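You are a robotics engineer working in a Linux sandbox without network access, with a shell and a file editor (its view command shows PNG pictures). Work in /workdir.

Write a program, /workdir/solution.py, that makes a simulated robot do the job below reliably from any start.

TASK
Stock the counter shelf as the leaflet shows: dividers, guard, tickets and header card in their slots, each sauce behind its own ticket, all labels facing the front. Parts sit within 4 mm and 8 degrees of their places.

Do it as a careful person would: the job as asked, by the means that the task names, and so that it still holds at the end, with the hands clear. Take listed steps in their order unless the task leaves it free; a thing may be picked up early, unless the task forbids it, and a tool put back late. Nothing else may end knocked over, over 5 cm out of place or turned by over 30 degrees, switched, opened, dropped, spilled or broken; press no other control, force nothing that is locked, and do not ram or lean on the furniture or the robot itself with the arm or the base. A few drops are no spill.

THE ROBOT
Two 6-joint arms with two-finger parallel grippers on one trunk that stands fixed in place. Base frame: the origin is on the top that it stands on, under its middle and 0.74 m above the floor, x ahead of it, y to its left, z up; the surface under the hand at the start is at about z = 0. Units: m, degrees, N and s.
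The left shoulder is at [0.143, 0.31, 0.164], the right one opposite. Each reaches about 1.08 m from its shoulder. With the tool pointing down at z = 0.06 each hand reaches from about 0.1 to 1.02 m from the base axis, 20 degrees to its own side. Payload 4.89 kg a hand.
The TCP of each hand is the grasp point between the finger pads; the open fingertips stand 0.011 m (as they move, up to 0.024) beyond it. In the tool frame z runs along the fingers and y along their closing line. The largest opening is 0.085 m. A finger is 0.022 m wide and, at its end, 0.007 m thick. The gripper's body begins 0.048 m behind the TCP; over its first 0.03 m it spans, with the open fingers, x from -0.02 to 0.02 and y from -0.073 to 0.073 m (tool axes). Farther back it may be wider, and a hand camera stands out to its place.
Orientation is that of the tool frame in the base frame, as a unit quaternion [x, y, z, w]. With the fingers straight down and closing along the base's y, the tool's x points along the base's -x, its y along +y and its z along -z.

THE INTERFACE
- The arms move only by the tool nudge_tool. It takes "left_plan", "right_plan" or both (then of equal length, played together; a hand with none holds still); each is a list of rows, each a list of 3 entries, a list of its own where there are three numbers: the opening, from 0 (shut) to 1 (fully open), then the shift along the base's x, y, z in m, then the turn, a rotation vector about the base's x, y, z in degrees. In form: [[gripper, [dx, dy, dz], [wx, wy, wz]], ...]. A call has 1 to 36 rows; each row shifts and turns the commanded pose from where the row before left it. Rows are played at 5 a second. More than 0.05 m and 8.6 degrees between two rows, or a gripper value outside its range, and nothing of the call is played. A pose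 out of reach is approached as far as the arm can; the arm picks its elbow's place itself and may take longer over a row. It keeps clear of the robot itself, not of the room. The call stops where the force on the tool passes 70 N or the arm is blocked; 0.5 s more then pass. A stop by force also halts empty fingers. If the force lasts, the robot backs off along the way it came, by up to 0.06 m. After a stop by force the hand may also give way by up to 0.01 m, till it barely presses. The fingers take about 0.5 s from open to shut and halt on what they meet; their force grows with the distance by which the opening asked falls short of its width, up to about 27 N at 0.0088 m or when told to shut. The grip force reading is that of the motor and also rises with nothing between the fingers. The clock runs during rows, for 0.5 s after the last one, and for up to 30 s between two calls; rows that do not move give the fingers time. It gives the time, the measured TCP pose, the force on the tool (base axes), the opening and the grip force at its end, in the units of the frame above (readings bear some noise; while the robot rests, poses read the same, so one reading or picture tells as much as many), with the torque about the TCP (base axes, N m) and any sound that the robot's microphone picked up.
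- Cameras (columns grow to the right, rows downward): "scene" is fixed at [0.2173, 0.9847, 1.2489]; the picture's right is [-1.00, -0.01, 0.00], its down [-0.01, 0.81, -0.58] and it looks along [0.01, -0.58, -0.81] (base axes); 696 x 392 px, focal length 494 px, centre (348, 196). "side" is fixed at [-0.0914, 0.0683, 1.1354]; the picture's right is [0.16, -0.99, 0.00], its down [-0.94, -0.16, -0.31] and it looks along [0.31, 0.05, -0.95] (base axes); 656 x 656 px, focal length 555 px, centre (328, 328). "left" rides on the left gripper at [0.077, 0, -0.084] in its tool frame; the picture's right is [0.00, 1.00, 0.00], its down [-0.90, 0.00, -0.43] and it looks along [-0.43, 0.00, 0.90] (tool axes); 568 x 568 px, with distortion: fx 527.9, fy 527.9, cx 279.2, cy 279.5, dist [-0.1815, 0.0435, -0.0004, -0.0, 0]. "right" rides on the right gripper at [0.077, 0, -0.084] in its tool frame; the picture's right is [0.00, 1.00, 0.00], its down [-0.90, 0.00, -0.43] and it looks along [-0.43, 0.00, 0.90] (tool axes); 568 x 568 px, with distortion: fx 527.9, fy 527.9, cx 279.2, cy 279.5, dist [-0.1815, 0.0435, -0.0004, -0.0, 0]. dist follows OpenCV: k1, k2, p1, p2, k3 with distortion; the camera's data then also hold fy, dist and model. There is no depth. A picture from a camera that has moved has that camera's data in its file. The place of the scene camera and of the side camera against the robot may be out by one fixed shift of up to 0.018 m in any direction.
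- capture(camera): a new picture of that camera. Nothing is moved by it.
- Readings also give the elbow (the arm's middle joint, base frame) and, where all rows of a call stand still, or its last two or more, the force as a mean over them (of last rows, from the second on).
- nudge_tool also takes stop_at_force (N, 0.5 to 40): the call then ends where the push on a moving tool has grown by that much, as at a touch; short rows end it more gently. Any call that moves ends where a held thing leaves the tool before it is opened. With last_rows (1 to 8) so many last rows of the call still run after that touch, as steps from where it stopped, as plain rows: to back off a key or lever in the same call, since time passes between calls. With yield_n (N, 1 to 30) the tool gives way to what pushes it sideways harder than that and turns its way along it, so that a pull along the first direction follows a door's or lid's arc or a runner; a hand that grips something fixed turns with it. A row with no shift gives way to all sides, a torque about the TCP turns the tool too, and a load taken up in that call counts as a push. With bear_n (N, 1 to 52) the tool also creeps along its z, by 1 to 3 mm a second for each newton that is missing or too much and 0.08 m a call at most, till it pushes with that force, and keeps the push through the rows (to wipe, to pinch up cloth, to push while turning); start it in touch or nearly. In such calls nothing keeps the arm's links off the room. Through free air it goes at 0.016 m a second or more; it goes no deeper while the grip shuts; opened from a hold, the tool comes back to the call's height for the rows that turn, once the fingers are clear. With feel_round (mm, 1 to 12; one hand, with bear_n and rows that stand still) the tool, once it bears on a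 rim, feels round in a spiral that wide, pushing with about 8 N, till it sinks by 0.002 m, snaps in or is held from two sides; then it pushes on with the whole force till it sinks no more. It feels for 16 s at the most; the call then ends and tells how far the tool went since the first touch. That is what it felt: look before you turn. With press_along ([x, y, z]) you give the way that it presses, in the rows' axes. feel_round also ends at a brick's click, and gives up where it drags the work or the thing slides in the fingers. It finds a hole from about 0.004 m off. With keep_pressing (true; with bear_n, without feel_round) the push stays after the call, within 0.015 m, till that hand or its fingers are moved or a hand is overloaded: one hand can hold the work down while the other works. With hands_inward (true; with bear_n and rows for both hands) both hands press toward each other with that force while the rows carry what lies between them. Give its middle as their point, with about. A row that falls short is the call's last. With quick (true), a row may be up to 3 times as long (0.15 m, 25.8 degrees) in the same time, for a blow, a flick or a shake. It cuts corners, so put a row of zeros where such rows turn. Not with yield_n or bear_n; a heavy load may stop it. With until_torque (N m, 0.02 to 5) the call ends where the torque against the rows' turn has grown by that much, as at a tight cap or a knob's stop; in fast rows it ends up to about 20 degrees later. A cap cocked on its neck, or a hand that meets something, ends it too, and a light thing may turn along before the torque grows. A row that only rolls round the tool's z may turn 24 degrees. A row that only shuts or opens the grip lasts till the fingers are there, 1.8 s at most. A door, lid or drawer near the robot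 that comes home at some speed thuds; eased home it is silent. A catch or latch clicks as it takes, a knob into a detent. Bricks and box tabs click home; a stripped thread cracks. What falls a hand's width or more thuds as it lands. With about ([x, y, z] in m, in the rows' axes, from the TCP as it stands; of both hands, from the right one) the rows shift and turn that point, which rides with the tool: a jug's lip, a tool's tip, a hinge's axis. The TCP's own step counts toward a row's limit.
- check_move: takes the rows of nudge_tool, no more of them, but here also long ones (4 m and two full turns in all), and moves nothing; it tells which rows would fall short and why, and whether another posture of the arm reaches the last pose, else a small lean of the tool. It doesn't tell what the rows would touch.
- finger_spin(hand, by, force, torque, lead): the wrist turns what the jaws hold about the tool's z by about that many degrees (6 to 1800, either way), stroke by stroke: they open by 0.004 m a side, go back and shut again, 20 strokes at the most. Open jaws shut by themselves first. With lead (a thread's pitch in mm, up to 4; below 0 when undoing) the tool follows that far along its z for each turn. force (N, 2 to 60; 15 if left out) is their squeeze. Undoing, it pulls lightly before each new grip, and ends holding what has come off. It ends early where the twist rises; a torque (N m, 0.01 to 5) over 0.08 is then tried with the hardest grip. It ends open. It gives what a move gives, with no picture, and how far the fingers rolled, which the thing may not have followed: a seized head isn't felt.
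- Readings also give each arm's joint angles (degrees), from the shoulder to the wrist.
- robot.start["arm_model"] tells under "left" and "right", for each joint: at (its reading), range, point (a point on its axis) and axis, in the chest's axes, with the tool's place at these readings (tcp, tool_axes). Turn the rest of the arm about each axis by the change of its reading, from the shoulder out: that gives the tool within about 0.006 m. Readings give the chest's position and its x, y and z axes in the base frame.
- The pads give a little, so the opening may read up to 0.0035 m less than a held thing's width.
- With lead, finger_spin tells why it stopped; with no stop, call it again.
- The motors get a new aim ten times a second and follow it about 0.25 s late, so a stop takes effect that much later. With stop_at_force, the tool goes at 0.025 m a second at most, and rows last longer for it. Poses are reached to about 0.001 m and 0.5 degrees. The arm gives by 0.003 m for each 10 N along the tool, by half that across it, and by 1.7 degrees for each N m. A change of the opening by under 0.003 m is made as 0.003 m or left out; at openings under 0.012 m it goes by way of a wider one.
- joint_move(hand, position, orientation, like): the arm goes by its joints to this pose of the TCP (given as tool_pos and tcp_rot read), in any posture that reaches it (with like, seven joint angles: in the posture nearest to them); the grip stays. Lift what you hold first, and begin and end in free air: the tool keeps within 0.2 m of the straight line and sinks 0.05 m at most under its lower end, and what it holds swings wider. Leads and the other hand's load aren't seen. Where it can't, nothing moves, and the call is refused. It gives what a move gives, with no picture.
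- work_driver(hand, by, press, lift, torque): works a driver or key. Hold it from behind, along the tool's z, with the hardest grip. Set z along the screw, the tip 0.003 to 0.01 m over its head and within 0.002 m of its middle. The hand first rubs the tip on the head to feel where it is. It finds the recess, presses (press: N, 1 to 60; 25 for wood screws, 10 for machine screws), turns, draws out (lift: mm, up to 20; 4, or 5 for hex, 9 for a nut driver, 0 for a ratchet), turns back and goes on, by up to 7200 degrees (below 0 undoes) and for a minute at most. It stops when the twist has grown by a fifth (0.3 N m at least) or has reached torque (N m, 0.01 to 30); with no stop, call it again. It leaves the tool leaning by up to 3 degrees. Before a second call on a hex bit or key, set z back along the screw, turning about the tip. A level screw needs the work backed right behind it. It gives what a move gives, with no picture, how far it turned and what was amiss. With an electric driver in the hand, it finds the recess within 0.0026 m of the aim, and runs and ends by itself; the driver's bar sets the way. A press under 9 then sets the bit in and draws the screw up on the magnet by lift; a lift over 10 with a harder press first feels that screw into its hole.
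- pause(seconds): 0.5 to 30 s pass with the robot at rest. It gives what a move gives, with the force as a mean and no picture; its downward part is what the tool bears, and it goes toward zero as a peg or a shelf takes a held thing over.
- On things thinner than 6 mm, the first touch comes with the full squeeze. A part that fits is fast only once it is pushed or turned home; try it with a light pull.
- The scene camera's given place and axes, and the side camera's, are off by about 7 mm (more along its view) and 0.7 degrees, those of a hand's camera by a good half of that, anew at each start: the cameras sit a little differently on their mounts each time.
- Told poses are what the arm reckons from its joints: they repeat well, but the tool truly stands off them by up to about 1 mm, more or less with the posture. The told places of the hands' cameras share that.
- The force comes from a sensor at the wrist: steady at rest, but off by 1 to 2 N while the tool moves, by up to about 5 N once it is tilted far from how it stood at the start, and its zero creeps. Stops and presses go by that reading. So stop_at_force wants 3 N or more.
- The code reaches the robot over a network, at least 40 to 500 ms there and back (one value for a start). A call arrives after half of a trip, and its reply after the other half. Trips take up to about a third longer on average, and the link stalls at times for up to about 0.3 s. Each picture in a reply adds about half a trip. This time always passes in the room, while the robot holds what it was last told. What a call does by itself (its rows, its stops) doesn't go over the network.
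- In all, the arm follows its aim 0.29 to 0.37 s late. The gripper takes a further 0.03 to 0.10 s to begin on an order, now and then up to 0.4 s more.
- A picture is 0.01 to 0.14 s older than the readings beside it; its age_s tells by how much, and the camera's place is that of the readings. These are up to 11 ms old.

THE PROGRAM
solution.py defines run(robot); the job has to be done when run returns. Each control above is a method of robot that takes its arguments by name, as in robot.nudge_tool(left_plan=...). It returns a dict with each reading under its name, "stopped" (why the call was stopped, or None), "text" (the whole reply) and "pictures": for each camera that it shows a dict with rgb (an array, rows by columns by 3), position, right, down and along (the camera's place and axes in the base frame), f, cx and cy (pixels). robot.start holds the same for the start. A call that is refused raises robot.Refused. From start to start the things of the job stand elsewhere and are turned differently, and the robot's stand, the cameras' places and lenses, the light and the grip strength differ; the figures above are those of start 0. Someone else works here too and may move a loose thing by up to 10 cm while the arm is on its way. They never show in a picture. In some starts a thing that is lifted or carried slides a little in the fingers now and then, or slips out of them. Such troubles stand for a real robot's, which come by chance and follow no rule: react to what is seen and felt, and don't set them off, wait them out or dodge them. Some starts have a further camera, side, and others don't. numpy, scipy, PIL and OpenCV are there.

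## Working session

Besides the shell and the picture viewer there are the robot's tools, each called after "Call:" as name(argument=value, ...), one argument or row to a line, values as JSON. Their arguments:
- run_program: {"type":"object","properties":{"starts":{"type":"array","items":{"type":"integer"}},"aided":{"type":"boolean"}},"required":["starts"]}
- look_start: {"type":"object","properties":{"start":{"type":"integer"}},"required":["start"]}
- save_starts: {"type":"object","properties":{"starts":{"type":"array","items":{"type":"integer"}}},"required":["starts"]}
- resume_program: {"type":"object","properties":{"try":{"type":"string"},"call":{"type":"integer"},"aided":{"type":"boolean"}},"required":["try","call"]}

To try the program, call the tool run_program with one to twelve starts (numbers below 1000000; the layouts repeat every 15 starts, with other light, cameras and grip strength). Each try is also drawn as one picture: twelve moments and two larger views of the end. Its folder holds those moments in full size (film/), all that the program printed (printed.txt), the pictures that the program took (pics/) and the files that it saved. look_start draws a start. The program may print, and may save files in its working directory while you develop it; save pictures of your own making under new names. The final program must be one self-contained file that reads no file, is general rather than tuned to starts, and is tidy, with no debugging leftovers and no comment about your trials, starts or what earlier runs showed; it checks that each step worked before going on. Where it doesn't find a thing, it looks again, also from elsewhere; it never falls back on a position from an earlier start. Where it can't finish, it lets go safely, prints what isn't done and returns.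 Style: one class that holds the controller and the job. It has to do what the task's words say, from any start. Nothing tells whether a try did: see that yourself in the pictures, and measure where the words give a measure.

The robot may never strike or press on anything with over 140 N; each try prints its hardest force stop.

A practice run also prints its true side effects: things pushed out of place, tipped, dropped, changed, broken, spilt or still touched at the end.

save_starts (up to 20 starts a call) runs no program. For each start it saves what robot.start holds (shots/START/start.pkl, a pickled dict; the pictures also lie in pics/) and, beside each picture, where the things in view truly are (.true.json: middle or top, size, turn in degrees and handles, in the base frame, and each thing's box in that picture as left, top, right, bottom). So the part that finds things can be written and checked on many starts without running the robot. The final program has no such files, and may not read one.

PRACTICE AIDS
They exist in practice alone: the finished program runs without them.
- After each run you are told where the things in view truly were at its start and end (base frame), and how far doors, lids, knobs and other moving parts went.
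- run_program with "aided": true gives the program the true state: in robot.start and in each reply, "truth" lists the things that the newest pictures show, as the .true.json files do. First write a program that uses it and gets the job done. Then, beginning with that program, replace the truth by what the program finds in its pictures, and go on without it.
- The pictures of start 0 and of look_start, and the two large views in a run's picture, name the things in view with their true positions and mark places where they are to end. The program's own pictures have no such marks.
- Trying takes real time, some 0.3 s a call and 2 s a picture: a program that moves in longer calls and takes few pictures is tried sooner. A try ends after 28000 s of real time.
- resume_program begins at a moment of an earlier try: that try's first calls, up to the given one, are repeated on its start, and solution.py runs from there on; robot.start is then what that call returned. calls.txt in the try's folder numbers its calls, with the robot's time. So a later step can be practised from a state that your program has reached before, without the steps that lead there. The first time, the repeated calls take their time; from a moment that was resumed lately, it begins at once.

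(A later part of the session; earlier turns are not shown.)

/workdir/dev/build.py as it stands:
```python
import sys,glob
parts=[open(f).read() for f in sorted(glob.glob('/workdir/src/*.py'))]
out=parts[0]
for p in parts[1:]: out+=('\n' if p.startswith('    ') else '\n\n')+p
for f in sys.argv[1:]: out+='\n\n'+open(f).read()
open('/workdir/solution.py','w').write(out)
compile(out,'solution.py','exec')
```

Call:
run_program(
  starts=[77,2010,1045,2002,1114,1060],
)

```text
start 77: the program ran to its end; ended at 1635 s after 727 calls; force stops 0; side effects: none; picture: runs/050_start77/film.png
truly, at the start (base frame, m): shelf divider middle [0.252, -0.125, 0.032], turned -1.0 degrees; shelf divider middle [0.251, -0.173, 0.032], turned -1.0 degrees; shelf divider middle [0.25, -0.221, 0.032], turned -1.0 degrees; front guard middle [0.204, -0.319, 0.022], turned -1.0 degrees; header card middle [0.204, -0.274, 0.046], turned -1.0 degrees; peanut butter price ticket middle [0.07, -0.212, 0.028], turned -91.0 degrees; sesame paste price ticket middle [0.132, -0.213, 0.028], turned -91.0 degrees; hot pot dip price ticket middle [0.072, -0.134, 0.028], turned -91.0 degrees; oyster sauce price ticket middle [0.134, -0.135, 0.028], turned -91.0 degrees; small sesame paste jar middle [0.312, 0.565, 0.044], turned -66.0 degrees; small peanut butter jar middle [0.278, 0.495, 0.044], turned -151.0 degrees; small hot pot dip jar middle [0.244, 0.425, 0.052], turned -41.0 degrees; small peanut butter jar middle [0.382, 0.531, 0.044], turned 164.0 degrees; small sesame paste jar middle [0.348, 0.461, 0.044], turned -136.0 degrees; small hot pot dip jar middle [0.314, 0.391, 0.052], turned -101.0 degrees; small oyster sauce bottle middle [0.418, 0.427, 0.063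], turned -171.0 degrees
truly, at the end (base frame, m): shelf divider middle [0.289, 0.044, 0.074], turned 0.0 degrees; shelf divider middle [0.289, 0.12, 0.074], turned 0.0 degrees; shelf divider middle [0.289, 0.196, 0.074], turned 0.0 degrees; front guard middle [0.22, 0.119, 0.064], turned -90.0 degrees; header card middle [0.361, 0.119, 0.188], turned -90.0 degrees; peanut butter price ticket middle [0.187, 0.233, 0.028], turned -90.0 degrees; sesame paste price ticket middle [0.186, 0.158, 0.028], turned -90.0 degrees; hot pot dip price ticket middle [0.186, 0.081, 0.028], turned -91.0 degrees; oyster sauce price ticket middle [0.186, 0.006, 0.028], turned -90.0 degrees; small sesame paste jar middle [0.318, 0.157, 0.09], turned -88.0 degrees; small peanut butter jar middle [0.317, 0.233, 0.09], turned -88.0 degrees; small hot pot dip jar middle [0.26, 0.083, 0.098], turned -89.0 degrees; small peanut butter jar middle [0.259, 0.233, 0.09], turned -91.0 degrees; small sesame paste jar middle [0.261, 0.157, 0.09], turned -92.0 degrees; small hot pot dip jar middle [0.317, 0.082, 0.098], turned -91.0 degrees; small oyster sauce bottle middle [0.317, 0.006, 0.109], turned -89.0 degrees
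Trouble: the guard has slipped out of the fingers.
Trouble: the hot pot ticket has slipped out of the fingers.
The shelf is stocked.

start 2010: the program ran to its end; ended at 1575 s after 671 calls; force stops 0; side effects: none; picture: runs/050_start2010/film.png
truly, at the start (base frame, m): shelf divider middle [0.254, -0.102, 0.032], turned 8.0 degrees; shelf divider middle [0.261, -0.15, 0.032], turned 8.0 degrees; shelf divider middle [0.267, -0.198, 0.032], turned 8.0 degrees; front guard middle [0.236, -0.302, 0.022], turned 8.0 degrees; header card middle [0.23, -0.257, 0.046], turned 8.0 degrees; peanut butter price ticket middle [0.088, -0.216, 0.028], turned -82.0 degrees; sesame paste price ticket middle [0.149, -0.208, 0.028], turned -82.0 degrees; hot pot dip price ticket middle [0.077, -0.139, 0.028], turned -82.0 degrees; oyster sauce price ticket middle [0.139, -0.13, 0.028], turned -82.0 degrees; small sesame paste jar middle [0.28, 0.579, 0.044], turned -68.0 degrees; small peanut butter jar middle [0.243, 0.51, 0.044], turned -153.0 degrees; small hot pot dip jar middle [0.207, 0.441, 0.052], turned -43.0 degrees; small peanut butter jar middle [0.349, 0.543, 0.044], turned 162.0 degrees; small sesame paste jar middle [0.312, 0.474, 0.044], turned -138.0 degrees; small hot pot dip jar middle [0.276, 0.405, 0.052], turned -103.0 degrees; small oyster sauce bottle middle [0.382, 0.437, 0.063], turned -173.0 degrees
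truly, at the end (base frame, m): shelf divider middle [0.289, 0.044, 0.074], turned 0.0 degrees; shelf divider middle [0.289, 0.12, 0.074], turned 0.0 degrees; shelf divider middle [0.29, 0.195, 0.074], turned 0.0 degrees; front guard middle [0.22, 0.119, 0.064], turned -90.0 degrees; header card middle [0.361, 0.12, 0.188], turned -90.0 degrees; peanut butter price ticket middle [0.187, 0.234, 0.028], turned -90.0 degrees; sesame paste price ticket middle [0.186, 0.157, 0.028], turned -90.0 degrees; hot pot dip price ticket middle [0.186, 0.082, 0.028], turned -90.0 degrees; oyster sauce price ticket middle [0.187, 0.006, 0.028], turned -90.0 degrees; small sesame paste jar middle [0.317, 0.157, 0.09], turned -89.0 degrees; small peanut butter jar middle [0.318, 0.234, 0.09], turned -90.0 degrees; small hot pot dip jar middle [0.318, 0.083, 0.098], turned -90.0 degrees; small peanut butter jar middle [0.259, 0.234, 0.09], turned -92.0 degrees; small sesame paste jar middle [0.26, 0.157, 0.09], turned -91.0 degrees; small hot pot dip jar middle [0.26, 0.083, 0.098], turned -91.0 degrees; small oyster sauce bottle middle [0.317, 0.006, 0.109], turned -91.0 degrees
The shelf is stocked.

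start 1045: the program ran to its end; ended at 1798 s after 745 calls; force stops 0; side effects: none; picture: runs/050_start1045/film.png
truly, at the start (base frame, m): shelf divider middle [0.393, -0.374, 0.032], turned -13.0 degrees; shelf divider middle [0.382, -0.42, 0.032], turned -13.0 degrees; shelf divider middle [0.372, -0.467, 0.032], turned -13.0 degrees; front guard middle [0.306, -0.554, 0.022], turned -13.0 degrees; header card middle [0.316, -0.51, 0.046], turned -13.0 degrees; peanut butter price ticket middle [0.197, -0.422, 0.028], turned -103.0 degrees; sesame paste price ticket middle [0.258, -0.436, 0.028], turned -103.0 degrees; hot pot dip price ticket middle [0.214, -0.346, 0.028], turned -103.0 degrees; oyster sauce price ticket middle [0.275, -0.36, 0.028], turned -103.0 degrees; small sesame paste jar middle [0.145, 0.254, 0.044], turned -37.0 degrees; small peanut butter jar middle [0.148, 0.176, 0.044], turned -122.0 degrees; small hot pot dip jar middle [0.152, 0.098, 0.052], turned -12.0 degrees; small peanut butter jar middle [0.222, 0.258, 0.044], turned -167.0 degrees; small sesame paste jar middle [0.226, 0.18, 0.044], turned -107.0 degrees; small hot pot dip jar middle [0.23, 0.102, 0.052], turned -72.0 degrees; small oyster sauce bottle middle [0.304, 0.183, 0.063], turned -142.0 degrees
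truly, at the end (base frame, m): shelf divider middle [0.339, -0.206, 0.074], turned 0.0 degrees; shelf divider middle [0.339, -0.13, 0.074], turned 0.0 degrees; shelf divider middle [0.339, -0.054, 0.074], turned 0.0 degrees; front guard middle [0.27, -0.13, 0.064], turned -90.0 degrees; header card middle [0.411, -0.129, 0.188], turned -90.0 degrees; peanut butter price ticket middle [0.237, -0.016, 0.028], turned -90.0 degrees; sesame paste price ticket middle [0.236, -0.093, 0.028], turned -90.0 degrees; hot pot dip price ticket middle [0.237, -0.168, 0.028], turned -90.0 degrees; oyster sauce price ticket middle [0.237, -0.243, 0.028], turned -90.0 degrees; small sesame paste jar middle [0.31, -0.093, 0.09], turned -92.0 degrees; small peanut butter jar middle [0.366, -0.016, 0.09], turned -95.0 degrees; small hot pot dip jar middle [0.367, -0.168, 0.098], turned -88.0 degrees; small peanut butter jar middle [0.31, -0.017, 0.09], turned -93.0 degrees; small sesame paste jar middle [0.367, -0.091, 0.09], turned -89.0 degrees; small hot pot dip jar middle [0.309, -0.168, 0.098], turned -91.0 degrees; small oyster sauce bottle middle [0.368, -0.246, 0.109], turned -89.0 degrees
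The shelf is stocked.

start 2002: the program ran to its end; ended at 2014 s after 772 calls; force stops 0; side effects: none; picture: runs/050_start2002/film.png
truly, at the start (base frame, m): shelf divider middle [0.416, -0.378, 0.032], turned -14.0 degrees; shelf divider middle [0.404, -0.425, 0.032], turned -14.0 degrees; shelf divider middle [0.392, -0.471, 0.032], turned -14.0 degrees; front guard middle [0.324, -0.556, 0.022], turned -14.0 degrees; header card middle [0.335, -0.512, 0.046], turned -14.0 degrees; peanut butter price ticket middle [0.219, -0.421, 0.028], turned -104.0 degrees; sesame paste price ticket middle [0.279, -0.436, 0.028], turned -104.0 degrees; hot pot dip price ticket middle [0.239, -0.345, 0.028], turned -104.0 degrees; oyster sauce price ticket middle [0.299, -0.36, 0.028], turned -104.0 degrees; small sesame paste jar middle [0.169, 0.293, 0.044], turned -36.0 degrees; small peanut butter jar middle [0.175, 0.215, 0.044], turned -121.0 degrees; small hot pot dip jar middle [0.181, 0.137, 0.052], turned -11.0 degrees; small peanut butter jar middle [0.247, 0.299, 0.044], turned -166.0 degrees; small sesame paste jar middle [0.253, 0.221, 0.044], turned -106.0 degrees; small hot pot dip jar middle [0.259, 0.143, 0.052], turned -71.0 degrees; small oyster sauce bottle middle [0.331, 0.227, 0.063], turned -141.0 degrees
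truly, at the end (base frame, m): shelf divider middle [0.339, -0.206, 0.074], turned 0.0 degrees; shelf divider middle [0.339, -0.13, 0.074], turned 0.0 degrees; shelf divider middle [0.339, -0.054, 0.074], turned 0.0 degrees; front guard middle [0.27, -0.13, 0.064], turned -90.0 degrees; header card middle [0.411, -0.129, 0.188], turned -90.0 degrees; peanut butter price ticket middle [0.236, -0.017, 0.028], turned -90.0 degrees; sesame paste price ticket middle [0.236, -0.093, 0.028], turned -90.0 degrees; hot pot dip price ticket middle [0.237, -0.168, 0.028], turned -90.0 degrees; oyster sauce price ticket middle [0.236, -0.243, 0.028], turned -90.0 degrees; small sesame paste jar middle [0.31, -0.092, 0.09], turned -88.0 degrees; small peanut butter jar middle [0.367, -0.017, 0.09], turned -93.0 degrees; small hot pot dip jar middle [0.366, -0.168, 0.098], turned -91.0 degrees; small peanut butter jar middle [0.309, -0.015, 0.09], turned -90.0 degrees; small sesame paste jar middle [0.367, -0.093, 0.09], turned -89.0 degrees; small hot pot dip jar middle [0.31, -0.168, 0.098], turned -90.0 degrees; small oyster sauce bottle middle [0.368, -0.244, 0.109], turned -89.0 degrees
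Trouble: the header has slipped out of the fingers.
Trouble: the peanut has slipped out of the fingers.
The shelf is stocked.

start 1114: the program ran to its end; ended at 1566 s after 634 calls; force stops 0; side effects: none; picture: runs/050_start1114/film.png
truly, at the start (base frame, m): shelf divider middle [0.345, -0.156, 0.032], turned -10.0 degrees; shelf divider middle [0.337, -0.203, 0.032], turned -10.0 degrees; shelf divider middle [0.328, -0.251, 0.032], turned -10.0 degrees; front guard middle [0.266, -0.34, 0.022], turned -10.0 degrees; header card middle [0.274, -0.296, 0.046], turned -10.0 degrees; peanut butter price ticket middle [0.152, -0.213, 0.028], turned -100.0 degrees; sesame paste price ticket middle [0.213, -0.224, 0.028], turned -100.0 degrees; hot pot dip price ticket middle [0.166, -0.136, 0.028], turned -100.0 degrees; oyster sauce price ticket middle [0.227, -0.147, 0.028], turned -100.0 degrees; small sesame paste jar middle [0.27, 0.505, 0.044], turned -36.0 degrees; small peanut butter jar middle [0.274, 0.427, 0.044], turned -121.0 degrees; small peanut butter jar middle [0.347, 0.51, 0.044], turned -166.0 degrees; small sesame paste jar middle [0.352, 0.432, 0.044], turned -106.0 degrees; small hot pot dip jar middle [0.357, 0.354, 0.052], turned -71.0 degrees; small oyster sauce bottle middle [0.43, 0.437, 0.063], turned -141.0 degrees; small oyster sauce bottle middle [0.435, 0.359, 0.063], turned -46.0 degrees
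truly, at the end (base frame, m): shelf divider middle [0.289, -0.006, 0.074], turned 0.0 degrees; shelf divider middle [0.289, 0.07, 0.074], turned 0.0 degrees; shelf divider middle [0.29, 0.146, 0.074], turned 0.0 degrees; front guard middle [0.22, 0.07, 0.064], turned -90.0 degrees; header card middle [0.361, 0.07, 0.188], turned -90.0 degrees; peanut butter price ticket middle [0.187, 0.184, 0.028], turned -90.0 degrees; sesame paste price ticket middle [0.186, 0.109, 0.028], turned -90.0 degrees; hot pot dip price ticket middle [0.186, 0.032, 0.028], turned -90.0 degrees; oyster sauce price ticket middle [0.186, -0.043, 0.028], turned -90.0 degrees; small sesame paste jar middle [0.316, 0.107, 0.09], turned -92.0 degrees; small peanut butter jar middle [0.318, 0.184, 0.09], turned -89.0 degrees; small hot pot dip jar middle [0.259, 0.032, 0.098], turned -90.0 degrees; small peanut butter jar middle [0.26, 0.183, 0.09], turned -90.0 degrees; small sesame paste jar middle [0.259, 0.107, 0.09], turned -92.0 degrees; small hot pot dip jar middle [0.317, 0.031, 0.098], turned -91.0 degrees; small oyster sauce bottle middle [0.317, -0.045, 0.109], turned -90.0 degrees
The shelf is stocked.

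start 1060: the program ran to its end; ended at 1791 s after 753 calls; force stops 0; side effects: none; picture: runs/050_start1060/film.png
truly, at the start (base frame, m): shelf divider middle [0.393, -0.374, 0.032], turned -13.0 degrees; shelf divider middle [0.382, -0.42, 0.032], turned -13.0 degrees; shelf divider middle [0.372, -0.467, 0.032], turned -13.0 degrees; front guard middle [0.306, -0.554, 0.022], turned -13.0 degrees; header card middle [0.316, -0.51, 0.046], turned -13.0 degrees; peanut butter price ticket middle [0.197, -0.422, 0.028], turned -103.0 degrees; sesame paste price ticket middle [0.258, -0.436, 0.028], turned -103.0 degrees; hot pot dip price ticket middle [0.214, -0.346, 0.028], turned -103.0 degrees; oyster sauce price ticket middle [0.275, -0.36, 0.028], turned -103.0 degrees; small sesame paste jar middle [0.145, 0.254, 0.044], turned -37.0 degrees; small peanut butter jar middle [0.148, 0.176, 0.044], turned -122.0 degrees; small hot pot dip jar middle [0.152, 0.098, 0.052], turned -12.0 degrees; small peanut butter jar middle [0.222, 0.258, 0.044], turned -167.0 degrees; small sesame paste jar middle [0.226, 0.18, 0.044], turned -107.0 degrees; small hot pot dip jar middle [0.23, 0.102, 0.052], turned -72.0 degrees; small oyster sauce bottle middle [0.304, 0.183, 0.063], turned -142.0 degrees
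truly, at the end (base frame, m): shelf divider middle [0.34, -0.205, 0.074], turned 0.0 degrees; shelf divider middle [0.339, -0.13, 0.074], turned 0.0 degrees; shelf divider middle [0.339, -0.054, 0.074], turned 0.0 degrees; front guard middle [0.27, -0.13, 0.064], turned -90.0 degrees; header card middle [0.411, -0.131, 0.188], turned -90.0 degrees; peanut butter price ticket middle [0.236, -0.016, 0.028], turned -90.0 degrees; sesame paste price ticket middle [0.236, -0.092, 0.028], turned -90.0 degrees; hot pot dip price ticket middle [0.236, -0.168, 0.028], turned -90.0 degrees; oyster sauce price ticket middle [0.236, -0.243, 0.028], turned -90.0 degrees; small sesame paste jar middle [0.309, -0.092, 0.09], turned -92.0 degrees; small peanut butter jar middle [0.367, -0.016, 0.09], turned -93.0 degrees; small hot pot dip jar middle [0.368, -0.167, 0.098], turned -89.0 degrees; small peanut butter jar middle [0.31, -0.016, 0.09], turned -89.0 degrees; small sesame paste jar middle [0.367, -0.091, 0.09], turned -88.0 degrees; small hot pot dip jar middle [0.31, -0.168, 0.098], turned -88.0 degrees; small oyster sauce bottle middle [0.367, -0.243, 0.109], turned -89.0 degrees
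Trouble: the sesame has slipped out of the fingers.
The shelf is stocked.
```

```bash
cd /workdir; python3 dev/build.py; diff /tmp/solution_043.py solution.py; awk 'length>120' solution.py | wc -l; python3 -m pyflakes solution.py 2>&1 | head; grep -n 'open(\|pickle\|log(' solution.py | head; rm -rf /tmp/src_050; cp -r src /tmp/src_050; cp solution.py /tmp/solution_final.py; uptime; nproc
cat > dev/ends.py <<'E'
import sys,glob,cv2,numpy as np
ims=[]
for d in sys.argv[1:]:
    f=sorted(glob.glob(d+'/pics/*.png'),key=lambda f:int(f.split('/')[-1].split('_')[0]))[-2]
    im=cv2.resize(cv2.imread(f),(400,400));cv2.putText(im,d.split('start')[1],(5,25),0,0.9,(0,255,255),2);ims.append(im)
while len(ims)%3 and len(ims)%4: ims.append(ims[0]*0)
c=4 if len(ims)%4==0 else 3
cv2.imwrite('/tmp/m.png',np.vstack([np.hstack(ims[i:i+c]) for i in range(0,len(ims),c)]))
E
python3 dev/ends.py runs/050_start*
```

```text
6a7
> from contextlib import suppress
1384a1386,1402
>     def unfold(self, hand):
>         """An arm may stand in another of the postures that reach its pose: bring it upright in the usual one."""
>         def usual():
>             return np.allclose(joints_for(hand, self.tool(hand)), self.joints(hand), atol=8)
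> 
>         if usual():
>             return
>         now = self.joints(hand)
>         for joints in joint_line(now, np.r_[np.clip(now[0], -160, 160), PARKED[1:]], 40):
>             pose = skeleton(hand, joints)[3]
>             with suppress(self.robot.Refused):
>                 self.reply = self.robot.joint_move(hand=hand, position=(pose[:3, 3] / 1000).tolist(),
>                                                    orientation=Rotation.from_matrix(pose[:3, :3]).as_quat().tolist(),
>                                                    like=np.insert(joints, 2, 0).tolist())
>         self.aim[hand], self.last_way[hand] = self.tool(hand), None
>         require(usual(), f'the {hand} arm cannot be unfolded')
> 
2103a2122,2123
>         for hand in HANDS:
>             self.unfold(hand)
0
python3.13: No module named pyflakes
831:    strip = np.log(pick(view.smooth, project(view, apply(view.tool, np.stack([11 + 0 * y, y, z], -1)))).mean(2) + 10)
846:        colour = np.log(cv2.remap(view.smooth, pixels, None, cv2.INTER_LINEAR) / view.white + 0.05)
941:    return np.tensordot(np.float32([[0.3, 0.59, 0.11], [1, 0, -1], [-0.5, 1, -0.5]]), np.log(colours + floor), 1)
991:    return np.log(np.median(seen, 0) + 0.04) if len(seen) > len(points) / 6 else None
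 09:37:58 up 21:20,  0 users,  load average: 0.23, 0.14, 0.16
2
```

View /tmp/m.png

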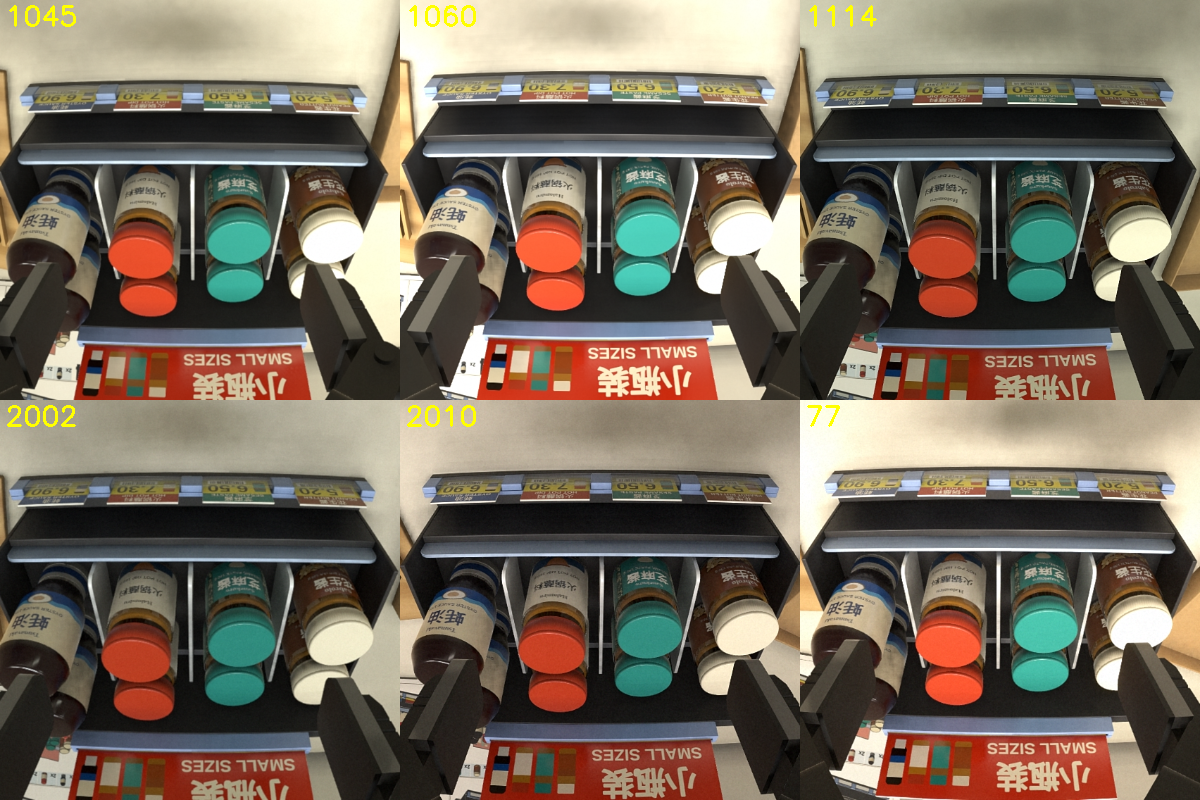

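Call:
run_program(
  starts=[88,89,90,91,92,93],
)

```text
start 88: the program ran to its end; ended at 1533 s after 674 calls; force stops 0; side effects: none; picture: runs/051_start88/film.png
truly, at the start (base frame, m): shelf divider middle [0.353, -0.349, 0.032], turned 4.0 degrees; shelf divider middle [0.356, -0.397, 0.032], turned 4.0 degrees; shelf divider middle [0.36, -0.445, 0.032], turned 4.0 degrees; front guard middle [0.321, -0.547, 0.022], turned 4.0 degrees; header card middle [0.318, -0.502, 0.046], turned 4.0 degrees; peanut butter price ticket middle [0.18, -0.451, 0.028], turned -86.0 degrees; sesame paste price ticket middle [0.241, -0.447, 0.028], turned -86.0 degrees; hot pot dip price ticket middle [0.174, -0.373, 0.028], turned -86.0 degrees; oyster sauce price ticket middle [0.236, -0.369, 0.028], turned -86.0 degrees; small sesame paste jar middle [0.157, 0.237, 0.044], turned -27.0 degrees; small peanut butter jar middle [0.174, 0.161, 0.044], turned -112.0 degrees; small hot pot dip jar middle [0.192, 0.085, 0.052], turned -2.0 degrees; small peanut butter jar middle [0.232, 0.255, 0.044], turned -157.0 degrees; small sesame paste jar middle [0.25, 0.179, 0.044], turned -97.0 degrees; small hot pot dip jar middle [0.268, 0.103, 0.052], turned -62.0 degrees; small oyster sauce bottle middle [0.326, 0.197, 0.063], turned -132.0 degrees
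truly, at the end (base frame, m): shelf divider middle [0.339, -0.206, 0.074], turned 0.0 degrees; shelf divider middle [0.339, -0.13, 0.074], turned 0.0 degrees; shelf divider middle [0.339, -0.054, 0.074], turned 0.0 degrees; front guard middle [0.27, -0.13, 0.064], turned -90.0 degrees; header card middle [0.411, -0.13, 0.188], turned -90.0 degrees; peanut butter price ticket middle [0.236, -0.017, 0.028], turned -90.0 degrees; sesame paste price ticket middle [0.236, -0.093, 0.028], turned -90.0 degrees; hot pot dip price ticket middle [0.237, -0.168, 0.028], turned -90.0 degrees; oyster sauce price ticket middle [0.236, -0.244, 0.028], turned -90.0 degrees; small sesame paste jar middle [0.31, -0.093, 0.09], turned -91.0 degrees; small peanut butter jar middle [0.367, -0.016, 0.09], turned -90.0 degrees; small hot pot dip jar middle [0.368, -0.167, 0.098], turned -86.0 degrees; small peanut butter jar middle [0.31, -0.016, 0.09], turned -90.0 degrees; small sesame paste jar middle [0.368, -0.091, 0.09], turned -88.0 degrees; small hot pot dip jar middle [0.308, -0.168, 0.098], turned -88.0 degrees; small oyster sauce bottle middle [0.368, -0.245, 0.109], turned -88.0 degrees
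The shelf is stocked.

start 89: the program ran to its end; ended at 1528 s after 668 calls; force stops 0; side effects: none; picture: runs/051_start89/film.png
truly, at the start (base frame, m): shelf divider middle [0.341, -0.194, 0.032], turned 25.0 degrees; shelf divider middle [0.361, -0.237, 0.032], turned 25.0 degrees; shelf divider middle [0.382, -0.28, 0.032], turned 25.0 degrees; front guard middle [0.383, -0.389, 0.022], turned 25.0 degrees; header card middle [0.364, -0.348, 0.046], turned 25.0 degrees; peanut butter price ticket middle [0.216, -0.352, 0.028], turned -65.0 degrees; sesame paste price ticket middle [0.272, -0.325, 0.028], turned -65.0 degrees; hot pot dip price ticket middle [0.183, -0.281, 0.028], turned -65.0 degrees; oyster sauce price ticket middle [0.239, -0.255, 0.028], turned -65.0 degrees; small sesame paste jar middle [0.402, 0.477, 0.044], turned -65.0 degrees; small peanut butter jar middle [0.369, 0.406, 0.044], turned -150.0 degrees; small hot pot dip jar middle [0.336, 0.335, 0.052], turned -40.0 degrees; small peanut butter jar middle [0.472, 0.444, 0.044], turned 165.0 degrees; small sesame paste jar middle [0.44, 0.373, 0.044], turned -135.0 degrees; small hot pot dip jar middle [0.407, 0.303, 0.052], turned -100.0 degrees; small oyster sauce bottle middle [0.511, 0.341, 0.063], turned -170.0 degrees
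truly, at the end (base frame, m): shelf divider middle [0.339, -0.006, 0.074], turned 0.0 degrees; shelf divider middle [0.339, 0.07, 0.074], turned 0.0 degrees; shelf divider middle [0.339, 0.146, 0.074], turned 0.0 degrees; front guard middle [0.27, 0.069, 0.064], turned -90.0 degrees; header card middle [0.411, 0.07, 0.188], turned -90.0 degrees; peanut butter price ticket middle [0.236, 0.184, 0.028], turned -90.0 degrees; sesame paste price ticket middle [0.236, 0.109, 0.028], turned -90.0 degrees; hot pot dip price ticket middle [0.236, 0.032, 0.028], turned -90.0 degrees; oyster sauce price ticket middle [0.236, -0.044, 0.028], turned -90.0 degrees; small sesame paste jar middle [0.309, 0.108, 0.09], turned -92.0 degrees; small peanut butter jar middle [0.31, 0.183, 0.09], turned -90.0 degrees; small hot pot dip jar middle [0.367, 0.032, 0.098], turned -90.0 degrees; small peanut butter jar middle [0.366, 0.184, 0.09], turned -89.0 degrees; small sesame paste jar middle [0.368, 0.108, 0.09], turned -88.0 degrees; small hot pot dip jar middle [0.309, 0.033, 0.098], turned -89.0 degrees; small oyster sauce bottle middle [0.368, -0.045, 0.109], turned -90.0 degrees
Trouble: the header is not where it was.
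The shelf is stocked.

start 90: the program ran to its end; ended at 1606 s after 657 calls; force stops 0; side effects: none; picture: runs/051_start90/film.png
truly, at the start (base frame, m): shelf divider middle [0.254, -0.102, 0.032], turned 8.0 degrees; shelf divider middle [0.261, -0.15, 0.032], turned 8.0 degrees; shelf divider middle [0.267, -0.198, 0.032], turned 8.0 degrees; front guard middle [0.236, -0.302, 0.022], turned 8.0 degrees; header card middle [0.23, -0.257, 0.046], turned 8.0 degrees; peanut butter price ticket middle [0.088, -0.216, 0.028], turned -82.0 degrees; sesame paste price ticket middle [0.149, -0.208, 0.028], turned -82.0 degrees; hot pot dip price ticket middle [0.077, -0.139, 0.028], turned -82.0 degrees; oyster sauce price ticket middle [0.139, -0.13, 0.028], turned -82.0 degrees; small sesame paste jar middle [0.28, 0.579, 0.044], turned -68.0 degrees; small peanut butter jar middle [0.243, 0.51, 0.044], turned -153.0 degrees; small hot pot dip jar middle [0.207, 0.441, 0.052], turned -43.0 degrees; small peanut butter jar middle [0.349, 0.543, 0.044], turned 162.0 degrees; small sesame paste jar middle [0.312, 0.474, 0.044], turned -138.0 degrees; small hot pot dip jar middle [0.276, 0.405, 0.052], turned -103.0 degrees; small oyster sauce bottle middle [0.382, 0.437, 0.063], turned -173.0 degrees
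truly, at the end (base frame, m): shelf divider middle [0.29, 0.044, 0.074], turned 0.0 degrees; shelf divider middle [0.289, 0.12, 0.074], turned 0.0 degrees; shelf divider middle [0.289, 0.196, 0.074], turned 0.0 degrees; front guard middle [0.22, 0.12, 0.064], turned -90.0 degrees; header card middle [0.361, 0.12, 0.188], turned -90.0 degrees; peanut butter price ticket middle [0.187, 0.234, 0.028], turned -90.0 degrees; sesame paste price ticket middle [0.186, 0.158, 0.028], turned -90.0 degrees; hot pot dip price ticket middle [0.187, 0.082, 0.028], turned -90.0 degrees; oyster sauce price ticket middle [0.187, 0.007, 0.028], turned -90.0 degrees; small sesame paste jar middle [0.259, 0.157, 0.09], turned -92.0 degrees; small peanut butter jar middle [0.317, 0.234, 0.09], turned -90.0 degrees; small hot pot dip jar middle [0.317, 0.082, 0.098], turned -89.0 degrees; small peanut butter jar middle [0.259, 0.234, 0.09], turned -91.0 degrees; small sesame paste jar middle [0.318, 0.158, 0.09], turned -89.0 degrees; small hot pot dip jar middle [0.259, 0.082, 0.098], turned -90.0 degrees; small oyster sauce bottle middle [0.318, 0.005, 0.109], turned -90.0 degrees
The shelf is stocked.

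start 91: the program ran to its end; ended at 1705 s after 728 calls; force stops 0; side effects: none; picture: runs/051_start91/film.png
truly, at the start (base frame, m): shelf divider middle [0.343, -0.237, 0.032], turned 17.0 degrees; shelf divider middle [0.357, -0.282, 0.032], turned 17.0 degrees; shelf divider middle [0.372, -0.328, 0.032], turned 17.0 degrees; front guard middle [0.358, -0.436, 0.022], turned 17.0 degrees; header card middle [0.345, -0.393, 0.046], turned 17.0 degrees; peanut butter price ticket middle [0.198, -0.376, 0.028], turned -73.0 degrees; sesame paste price ticket middle [0.257, -0.358, 0.028], turned -73.0 degrees; hot pot dip price ticket middle [0.175, -0.302, 0.028], turned -73.0 degrees; oyster sauce price ticket middle [0.234, -0.283, 0.028], turned -73.0 degrees; small sesame paste jar middle [0.305, 0.421, 0.044], turned -20.0 degrees; small peanut butter jar middle [0.331, 0.348, 0.044], turned -105.0 degrees; small hot pot dip jar middle [0.358, 0.274, 0.052], turned 5.0 degrees; small peanut butter jar middle [0.378, 0.448, 0.044], turned -150.0 degrees; small sesame paste jar middle [0.405, 0.374, 0.044], turned -90.0 degrees; small hot pot dip jar middle [0.431, 0.301, 0.052], turned -55.0 degrees; small oyster sauce bottle middle [0.478, 0.401, 0.063], turned -125.0 degrees
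truly, at the end (base frame, m): shelf divider middle [0.339, -0.056, 0.074], turned 0.0 degrees; shelf divider middle [0.339, 0.02, 0.074], turned 0.0 degrees; shelf divider middle [0.34, 0.096, 0.074], turned 0.0 degrees; front guard middle [0.27, 0.02, 0.064], turned -90.0 degrees; header card middle [0.41, 0.02, 0.188], turned -90.0 degrees; peanut butter price ticket middle [0.236, 0.134, 0.028], turned -90.0 degrees; sesame paste price ticket middle [0.236, 0.059, 0.028], turned -90.0 degrees; hot pot dip price ticket middle [0.236, -0.018, 0.028], turned -90.0 degrees; oyster sauce price ticket middle [0.236, -0.094, 0.028], turned -90.0 degrees; small sesame paste jar middle [0.368, 0.057, 0.09], turned -91.0 degrees; small peanut butter jar middle [0.367, 0.134, 0.09], turned -87.0 degrees; small hot pot dip jar middle [0.309, -0.018, 0.098], turned -91.0 degrees; small peanut butter jar middle [0.31, 0.133, 0.09], turned -92.0 degrees; small sesame paste jar middle [0.31, 0.057, 0.09], turned -91.0 degrees; small hot pot dip jar middle [0.367, -0.019, 0.098], turned -91.0 degrees; small oyster sauce bottle middle [0.367, -0.094, 0.109], turned -90.0 degrees
Trouble: the header is not where it was.
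Trouble: the oyster ticket has slipped out of the fingers.
The shelf is stocked.

start 92: the program ran to its end; ended at 1596 s after 662 calls; force stops 0; side effects: none; picture: runs/051_start92/film.png
truly, at the start (base frame, m): shelf divider middle [0.252, -0.125, 0.032], turned -1.0 degrees; shelf divider middle [0.251, -0.173, 0.032], turned -1.0 degrees; shelf divider middle [0.25, -0.221, 0.032], turned -1.0 degrees; front guard middle [0.204, -0.319, 0.022], turned -1.0 degrees; header card middle [0.204, -0.274, 0.046], turned -1.0 degrees; peanut butter price ticket middle [0.07, -0.212, 0.028], turned -91.0 degrees; sesame paste price ticket middle [0.132, -0.213, 0.028], turned -91.0 degrees; hot pot dip price ticket middle [0.072, -0.134, 0.028], turned -91.0 degrees; oyster sauce price ticket middle [0.134, -0.135, 0.028], turned -91.0 degrees; small sesame paste jar middle [0.312, 0.565, 0.044], turned -66.0 degrees; small peanut butter jar middle [0.278, 0.495, 0.044], turned -151.0 degrees; small hot pot dip jar middle [0.244, 0.425, 0.052], turned -41.0 degrees; small peanut butter jar middle [0.382, 0.531, 0.044], turned 164.0 degrees; small sesame paste jar middle [0.348, 0.461, 0.044], turned -136.0 degrees; small hot pot dip jar middle [0.314, 0.391, 0.052], turned -101.0 degrees; small oyster sauce bottle middle [0.418, 0.427, 0.063], turned -171.0 degrees
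truly, at the end (base frame, m): shelf divider middle [0.289, 0.044, 0.074], turned 0.0 degrees; shelf divider middle [0.289, 0.12, 0.074], turned 0.0 degrees; shelf divider middle [0.289, 0.196, 0.074], turned 0.0 degrees; front guard middle [0.22, 0.12, 0.064], turned -90.0 degrees; header card middle [0.359, 0.12, 0.188], turned -90.0 degrees; peanut butter price ticket middle [0.187, 0.233, 0.028], turned -90.0 degrees; sesame paste price ticket middle [0.186, 0.157, 0.028], turned -90.0 degrees; hot pot dip price ticket middle [0.187, 0.082, 0.028], turned -90.0 degrees; oyster sauce price ticket middle [0.186, 0.006, 0.028], turned -90.0 degrees; small sesame paste jar middle [0.317, 0.158, 0.09], turned -88.0 degrees; small peanut butter jar middle [0.318, 0.234, 0.09], turned -91.0 degrees; small hot pot dip jar middle [0.318, 0.083, 0.098], turned -90.0 degrees; small peanut butter jar middle [0.26, 0.234, 0.09], turned -91.0 degrees; small sesame paste jar middle [0.259, 0.157, 0.09], turned -92.0 degrees; small hot pot dip jar middle [0.258, 0.082, 0.098], turned -88.0 degrees; small oyster sauce bottle middle [0.317, 0.007, 0.109], turned -90.0 degrees
The shelf is stocked.

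start 93: the program ran to its end; ended at 1850 s after 763 calls; force stops 0; side effects: none; picture: runs/051_start93/film.png
truly, at the start (base frame, m): shelf divider middle [0.418, -0.19, 0.032], turned -16.0 degrees; shelf divider middle [0.405, -0.236, 0.032], turned -16.0 degrees; shelf divider middle [0.391, -0.282, 0.032], turned -16.0 degrees; front guard middle [0.32, -0.364, 0.022], turned -16.0 degrees; header card middle [0.333, -0.321, 0.046], turned -16.0 degrees; peanut butter price ticket middle [0.22, -0.226, 0.028], turned -106.0 degrees; sesame paste price ticket middle [0.28, -0.243, 0.028], turned -106.0 degrees; hot pot dip price ticket middle [0.242, -0.151, 0.028], turned -106.0 degrees; oyster sauce price ticket middle [0.302, -0.168, 0.028], turned -106.0 degrees; small sesame paste jar middle [0.325, 0.477, 0.044], turned -29.0 degrees; small peanut butter jar middle [0.34, 0.401, 0.044], turned -114.0 degrees; small hot pot dip jar middle [0.356, 0.324, 0.052], turned -4.0 degrees; small peanut butter jar middle [0.402, 0.493, 0.044], turned -159.0 degrees; small sesame paste jar middle [0.417, 0.416, 0.044], turned -99.0 degrees; small hot pot dip jar middle [0.432, 0.339, 0.052], turned -64.0 degrees; small oyster sauce bottle middle [0.494, 0.431, 0.063], turned -134.0 degrees
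truly, at the end (base frame, m): shelf divider middle [0.339, -0.006, 0.074], turned 0.0 degrees; shelf divider middle [0.339, 0.07, 0.074], turned 0.0 degrees; shelf divider middle [0.34, 0.146, 0.074], turned 0.0 degrees; front guard middle [0.27, 0.07, 0.064], turned -90.0 degrees; header card middle [0.411, 0.07, 0.188], turned -90.0 degrees; peanut butter price ticket middle [0.237, 0.184, 0.028], turned -90.0 degrees; sesame paste price ticket middle [0.236, 0.107, 0.028], turned -90.0 degrees; hot pot dip price ticket middle [0.236, 0.032, 0.028], turned -90.0 degrees; oyster sauce price ticket middle [0.237, -0.044, 0.028], turned -90.0 degrees; small sesame paste jar middle [0.368, 0.108, 0.09], turned -90.0 degrees; small peanut butter jar middle [0.367, 0.182, 0.09], turned -91.0 degrees; small hot pot dip jar middle [0.367, 0.031, 0.098], turned -92.0 degrees; small peanut butter jar middle [0.309, 0.184, 0.09], turned -90.0 degrees; small sesame paste jar middle [0.309, 0.107, 0.09], turned -92.0 degrees; small hot pot dip jar middle [0.309, 0.031, 0.098], turned -91.0 degrees; small oyster sauce bottle middle [0.31, -0.044, 0.109], turned -91.0 degrees
Trouble: the header is not where it was.
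Trouble: the sesame ticket has slipped out of the fingers.
Trouble: the peanut has slipped out of the fingers.
The shelf is stocked.
```

```bash
cd /workdir; cmp solution.py /tmp/solution_final.py && cmp solution.py runs/051_start88/solution.py && echo same; ls runs | tail -8; python3 dev/ends.py runs/051_start*
```

```text
same
050_start2010
050_start77
051_start88
051_start89
051_start90
051_start91
051_start92
051_start93
```

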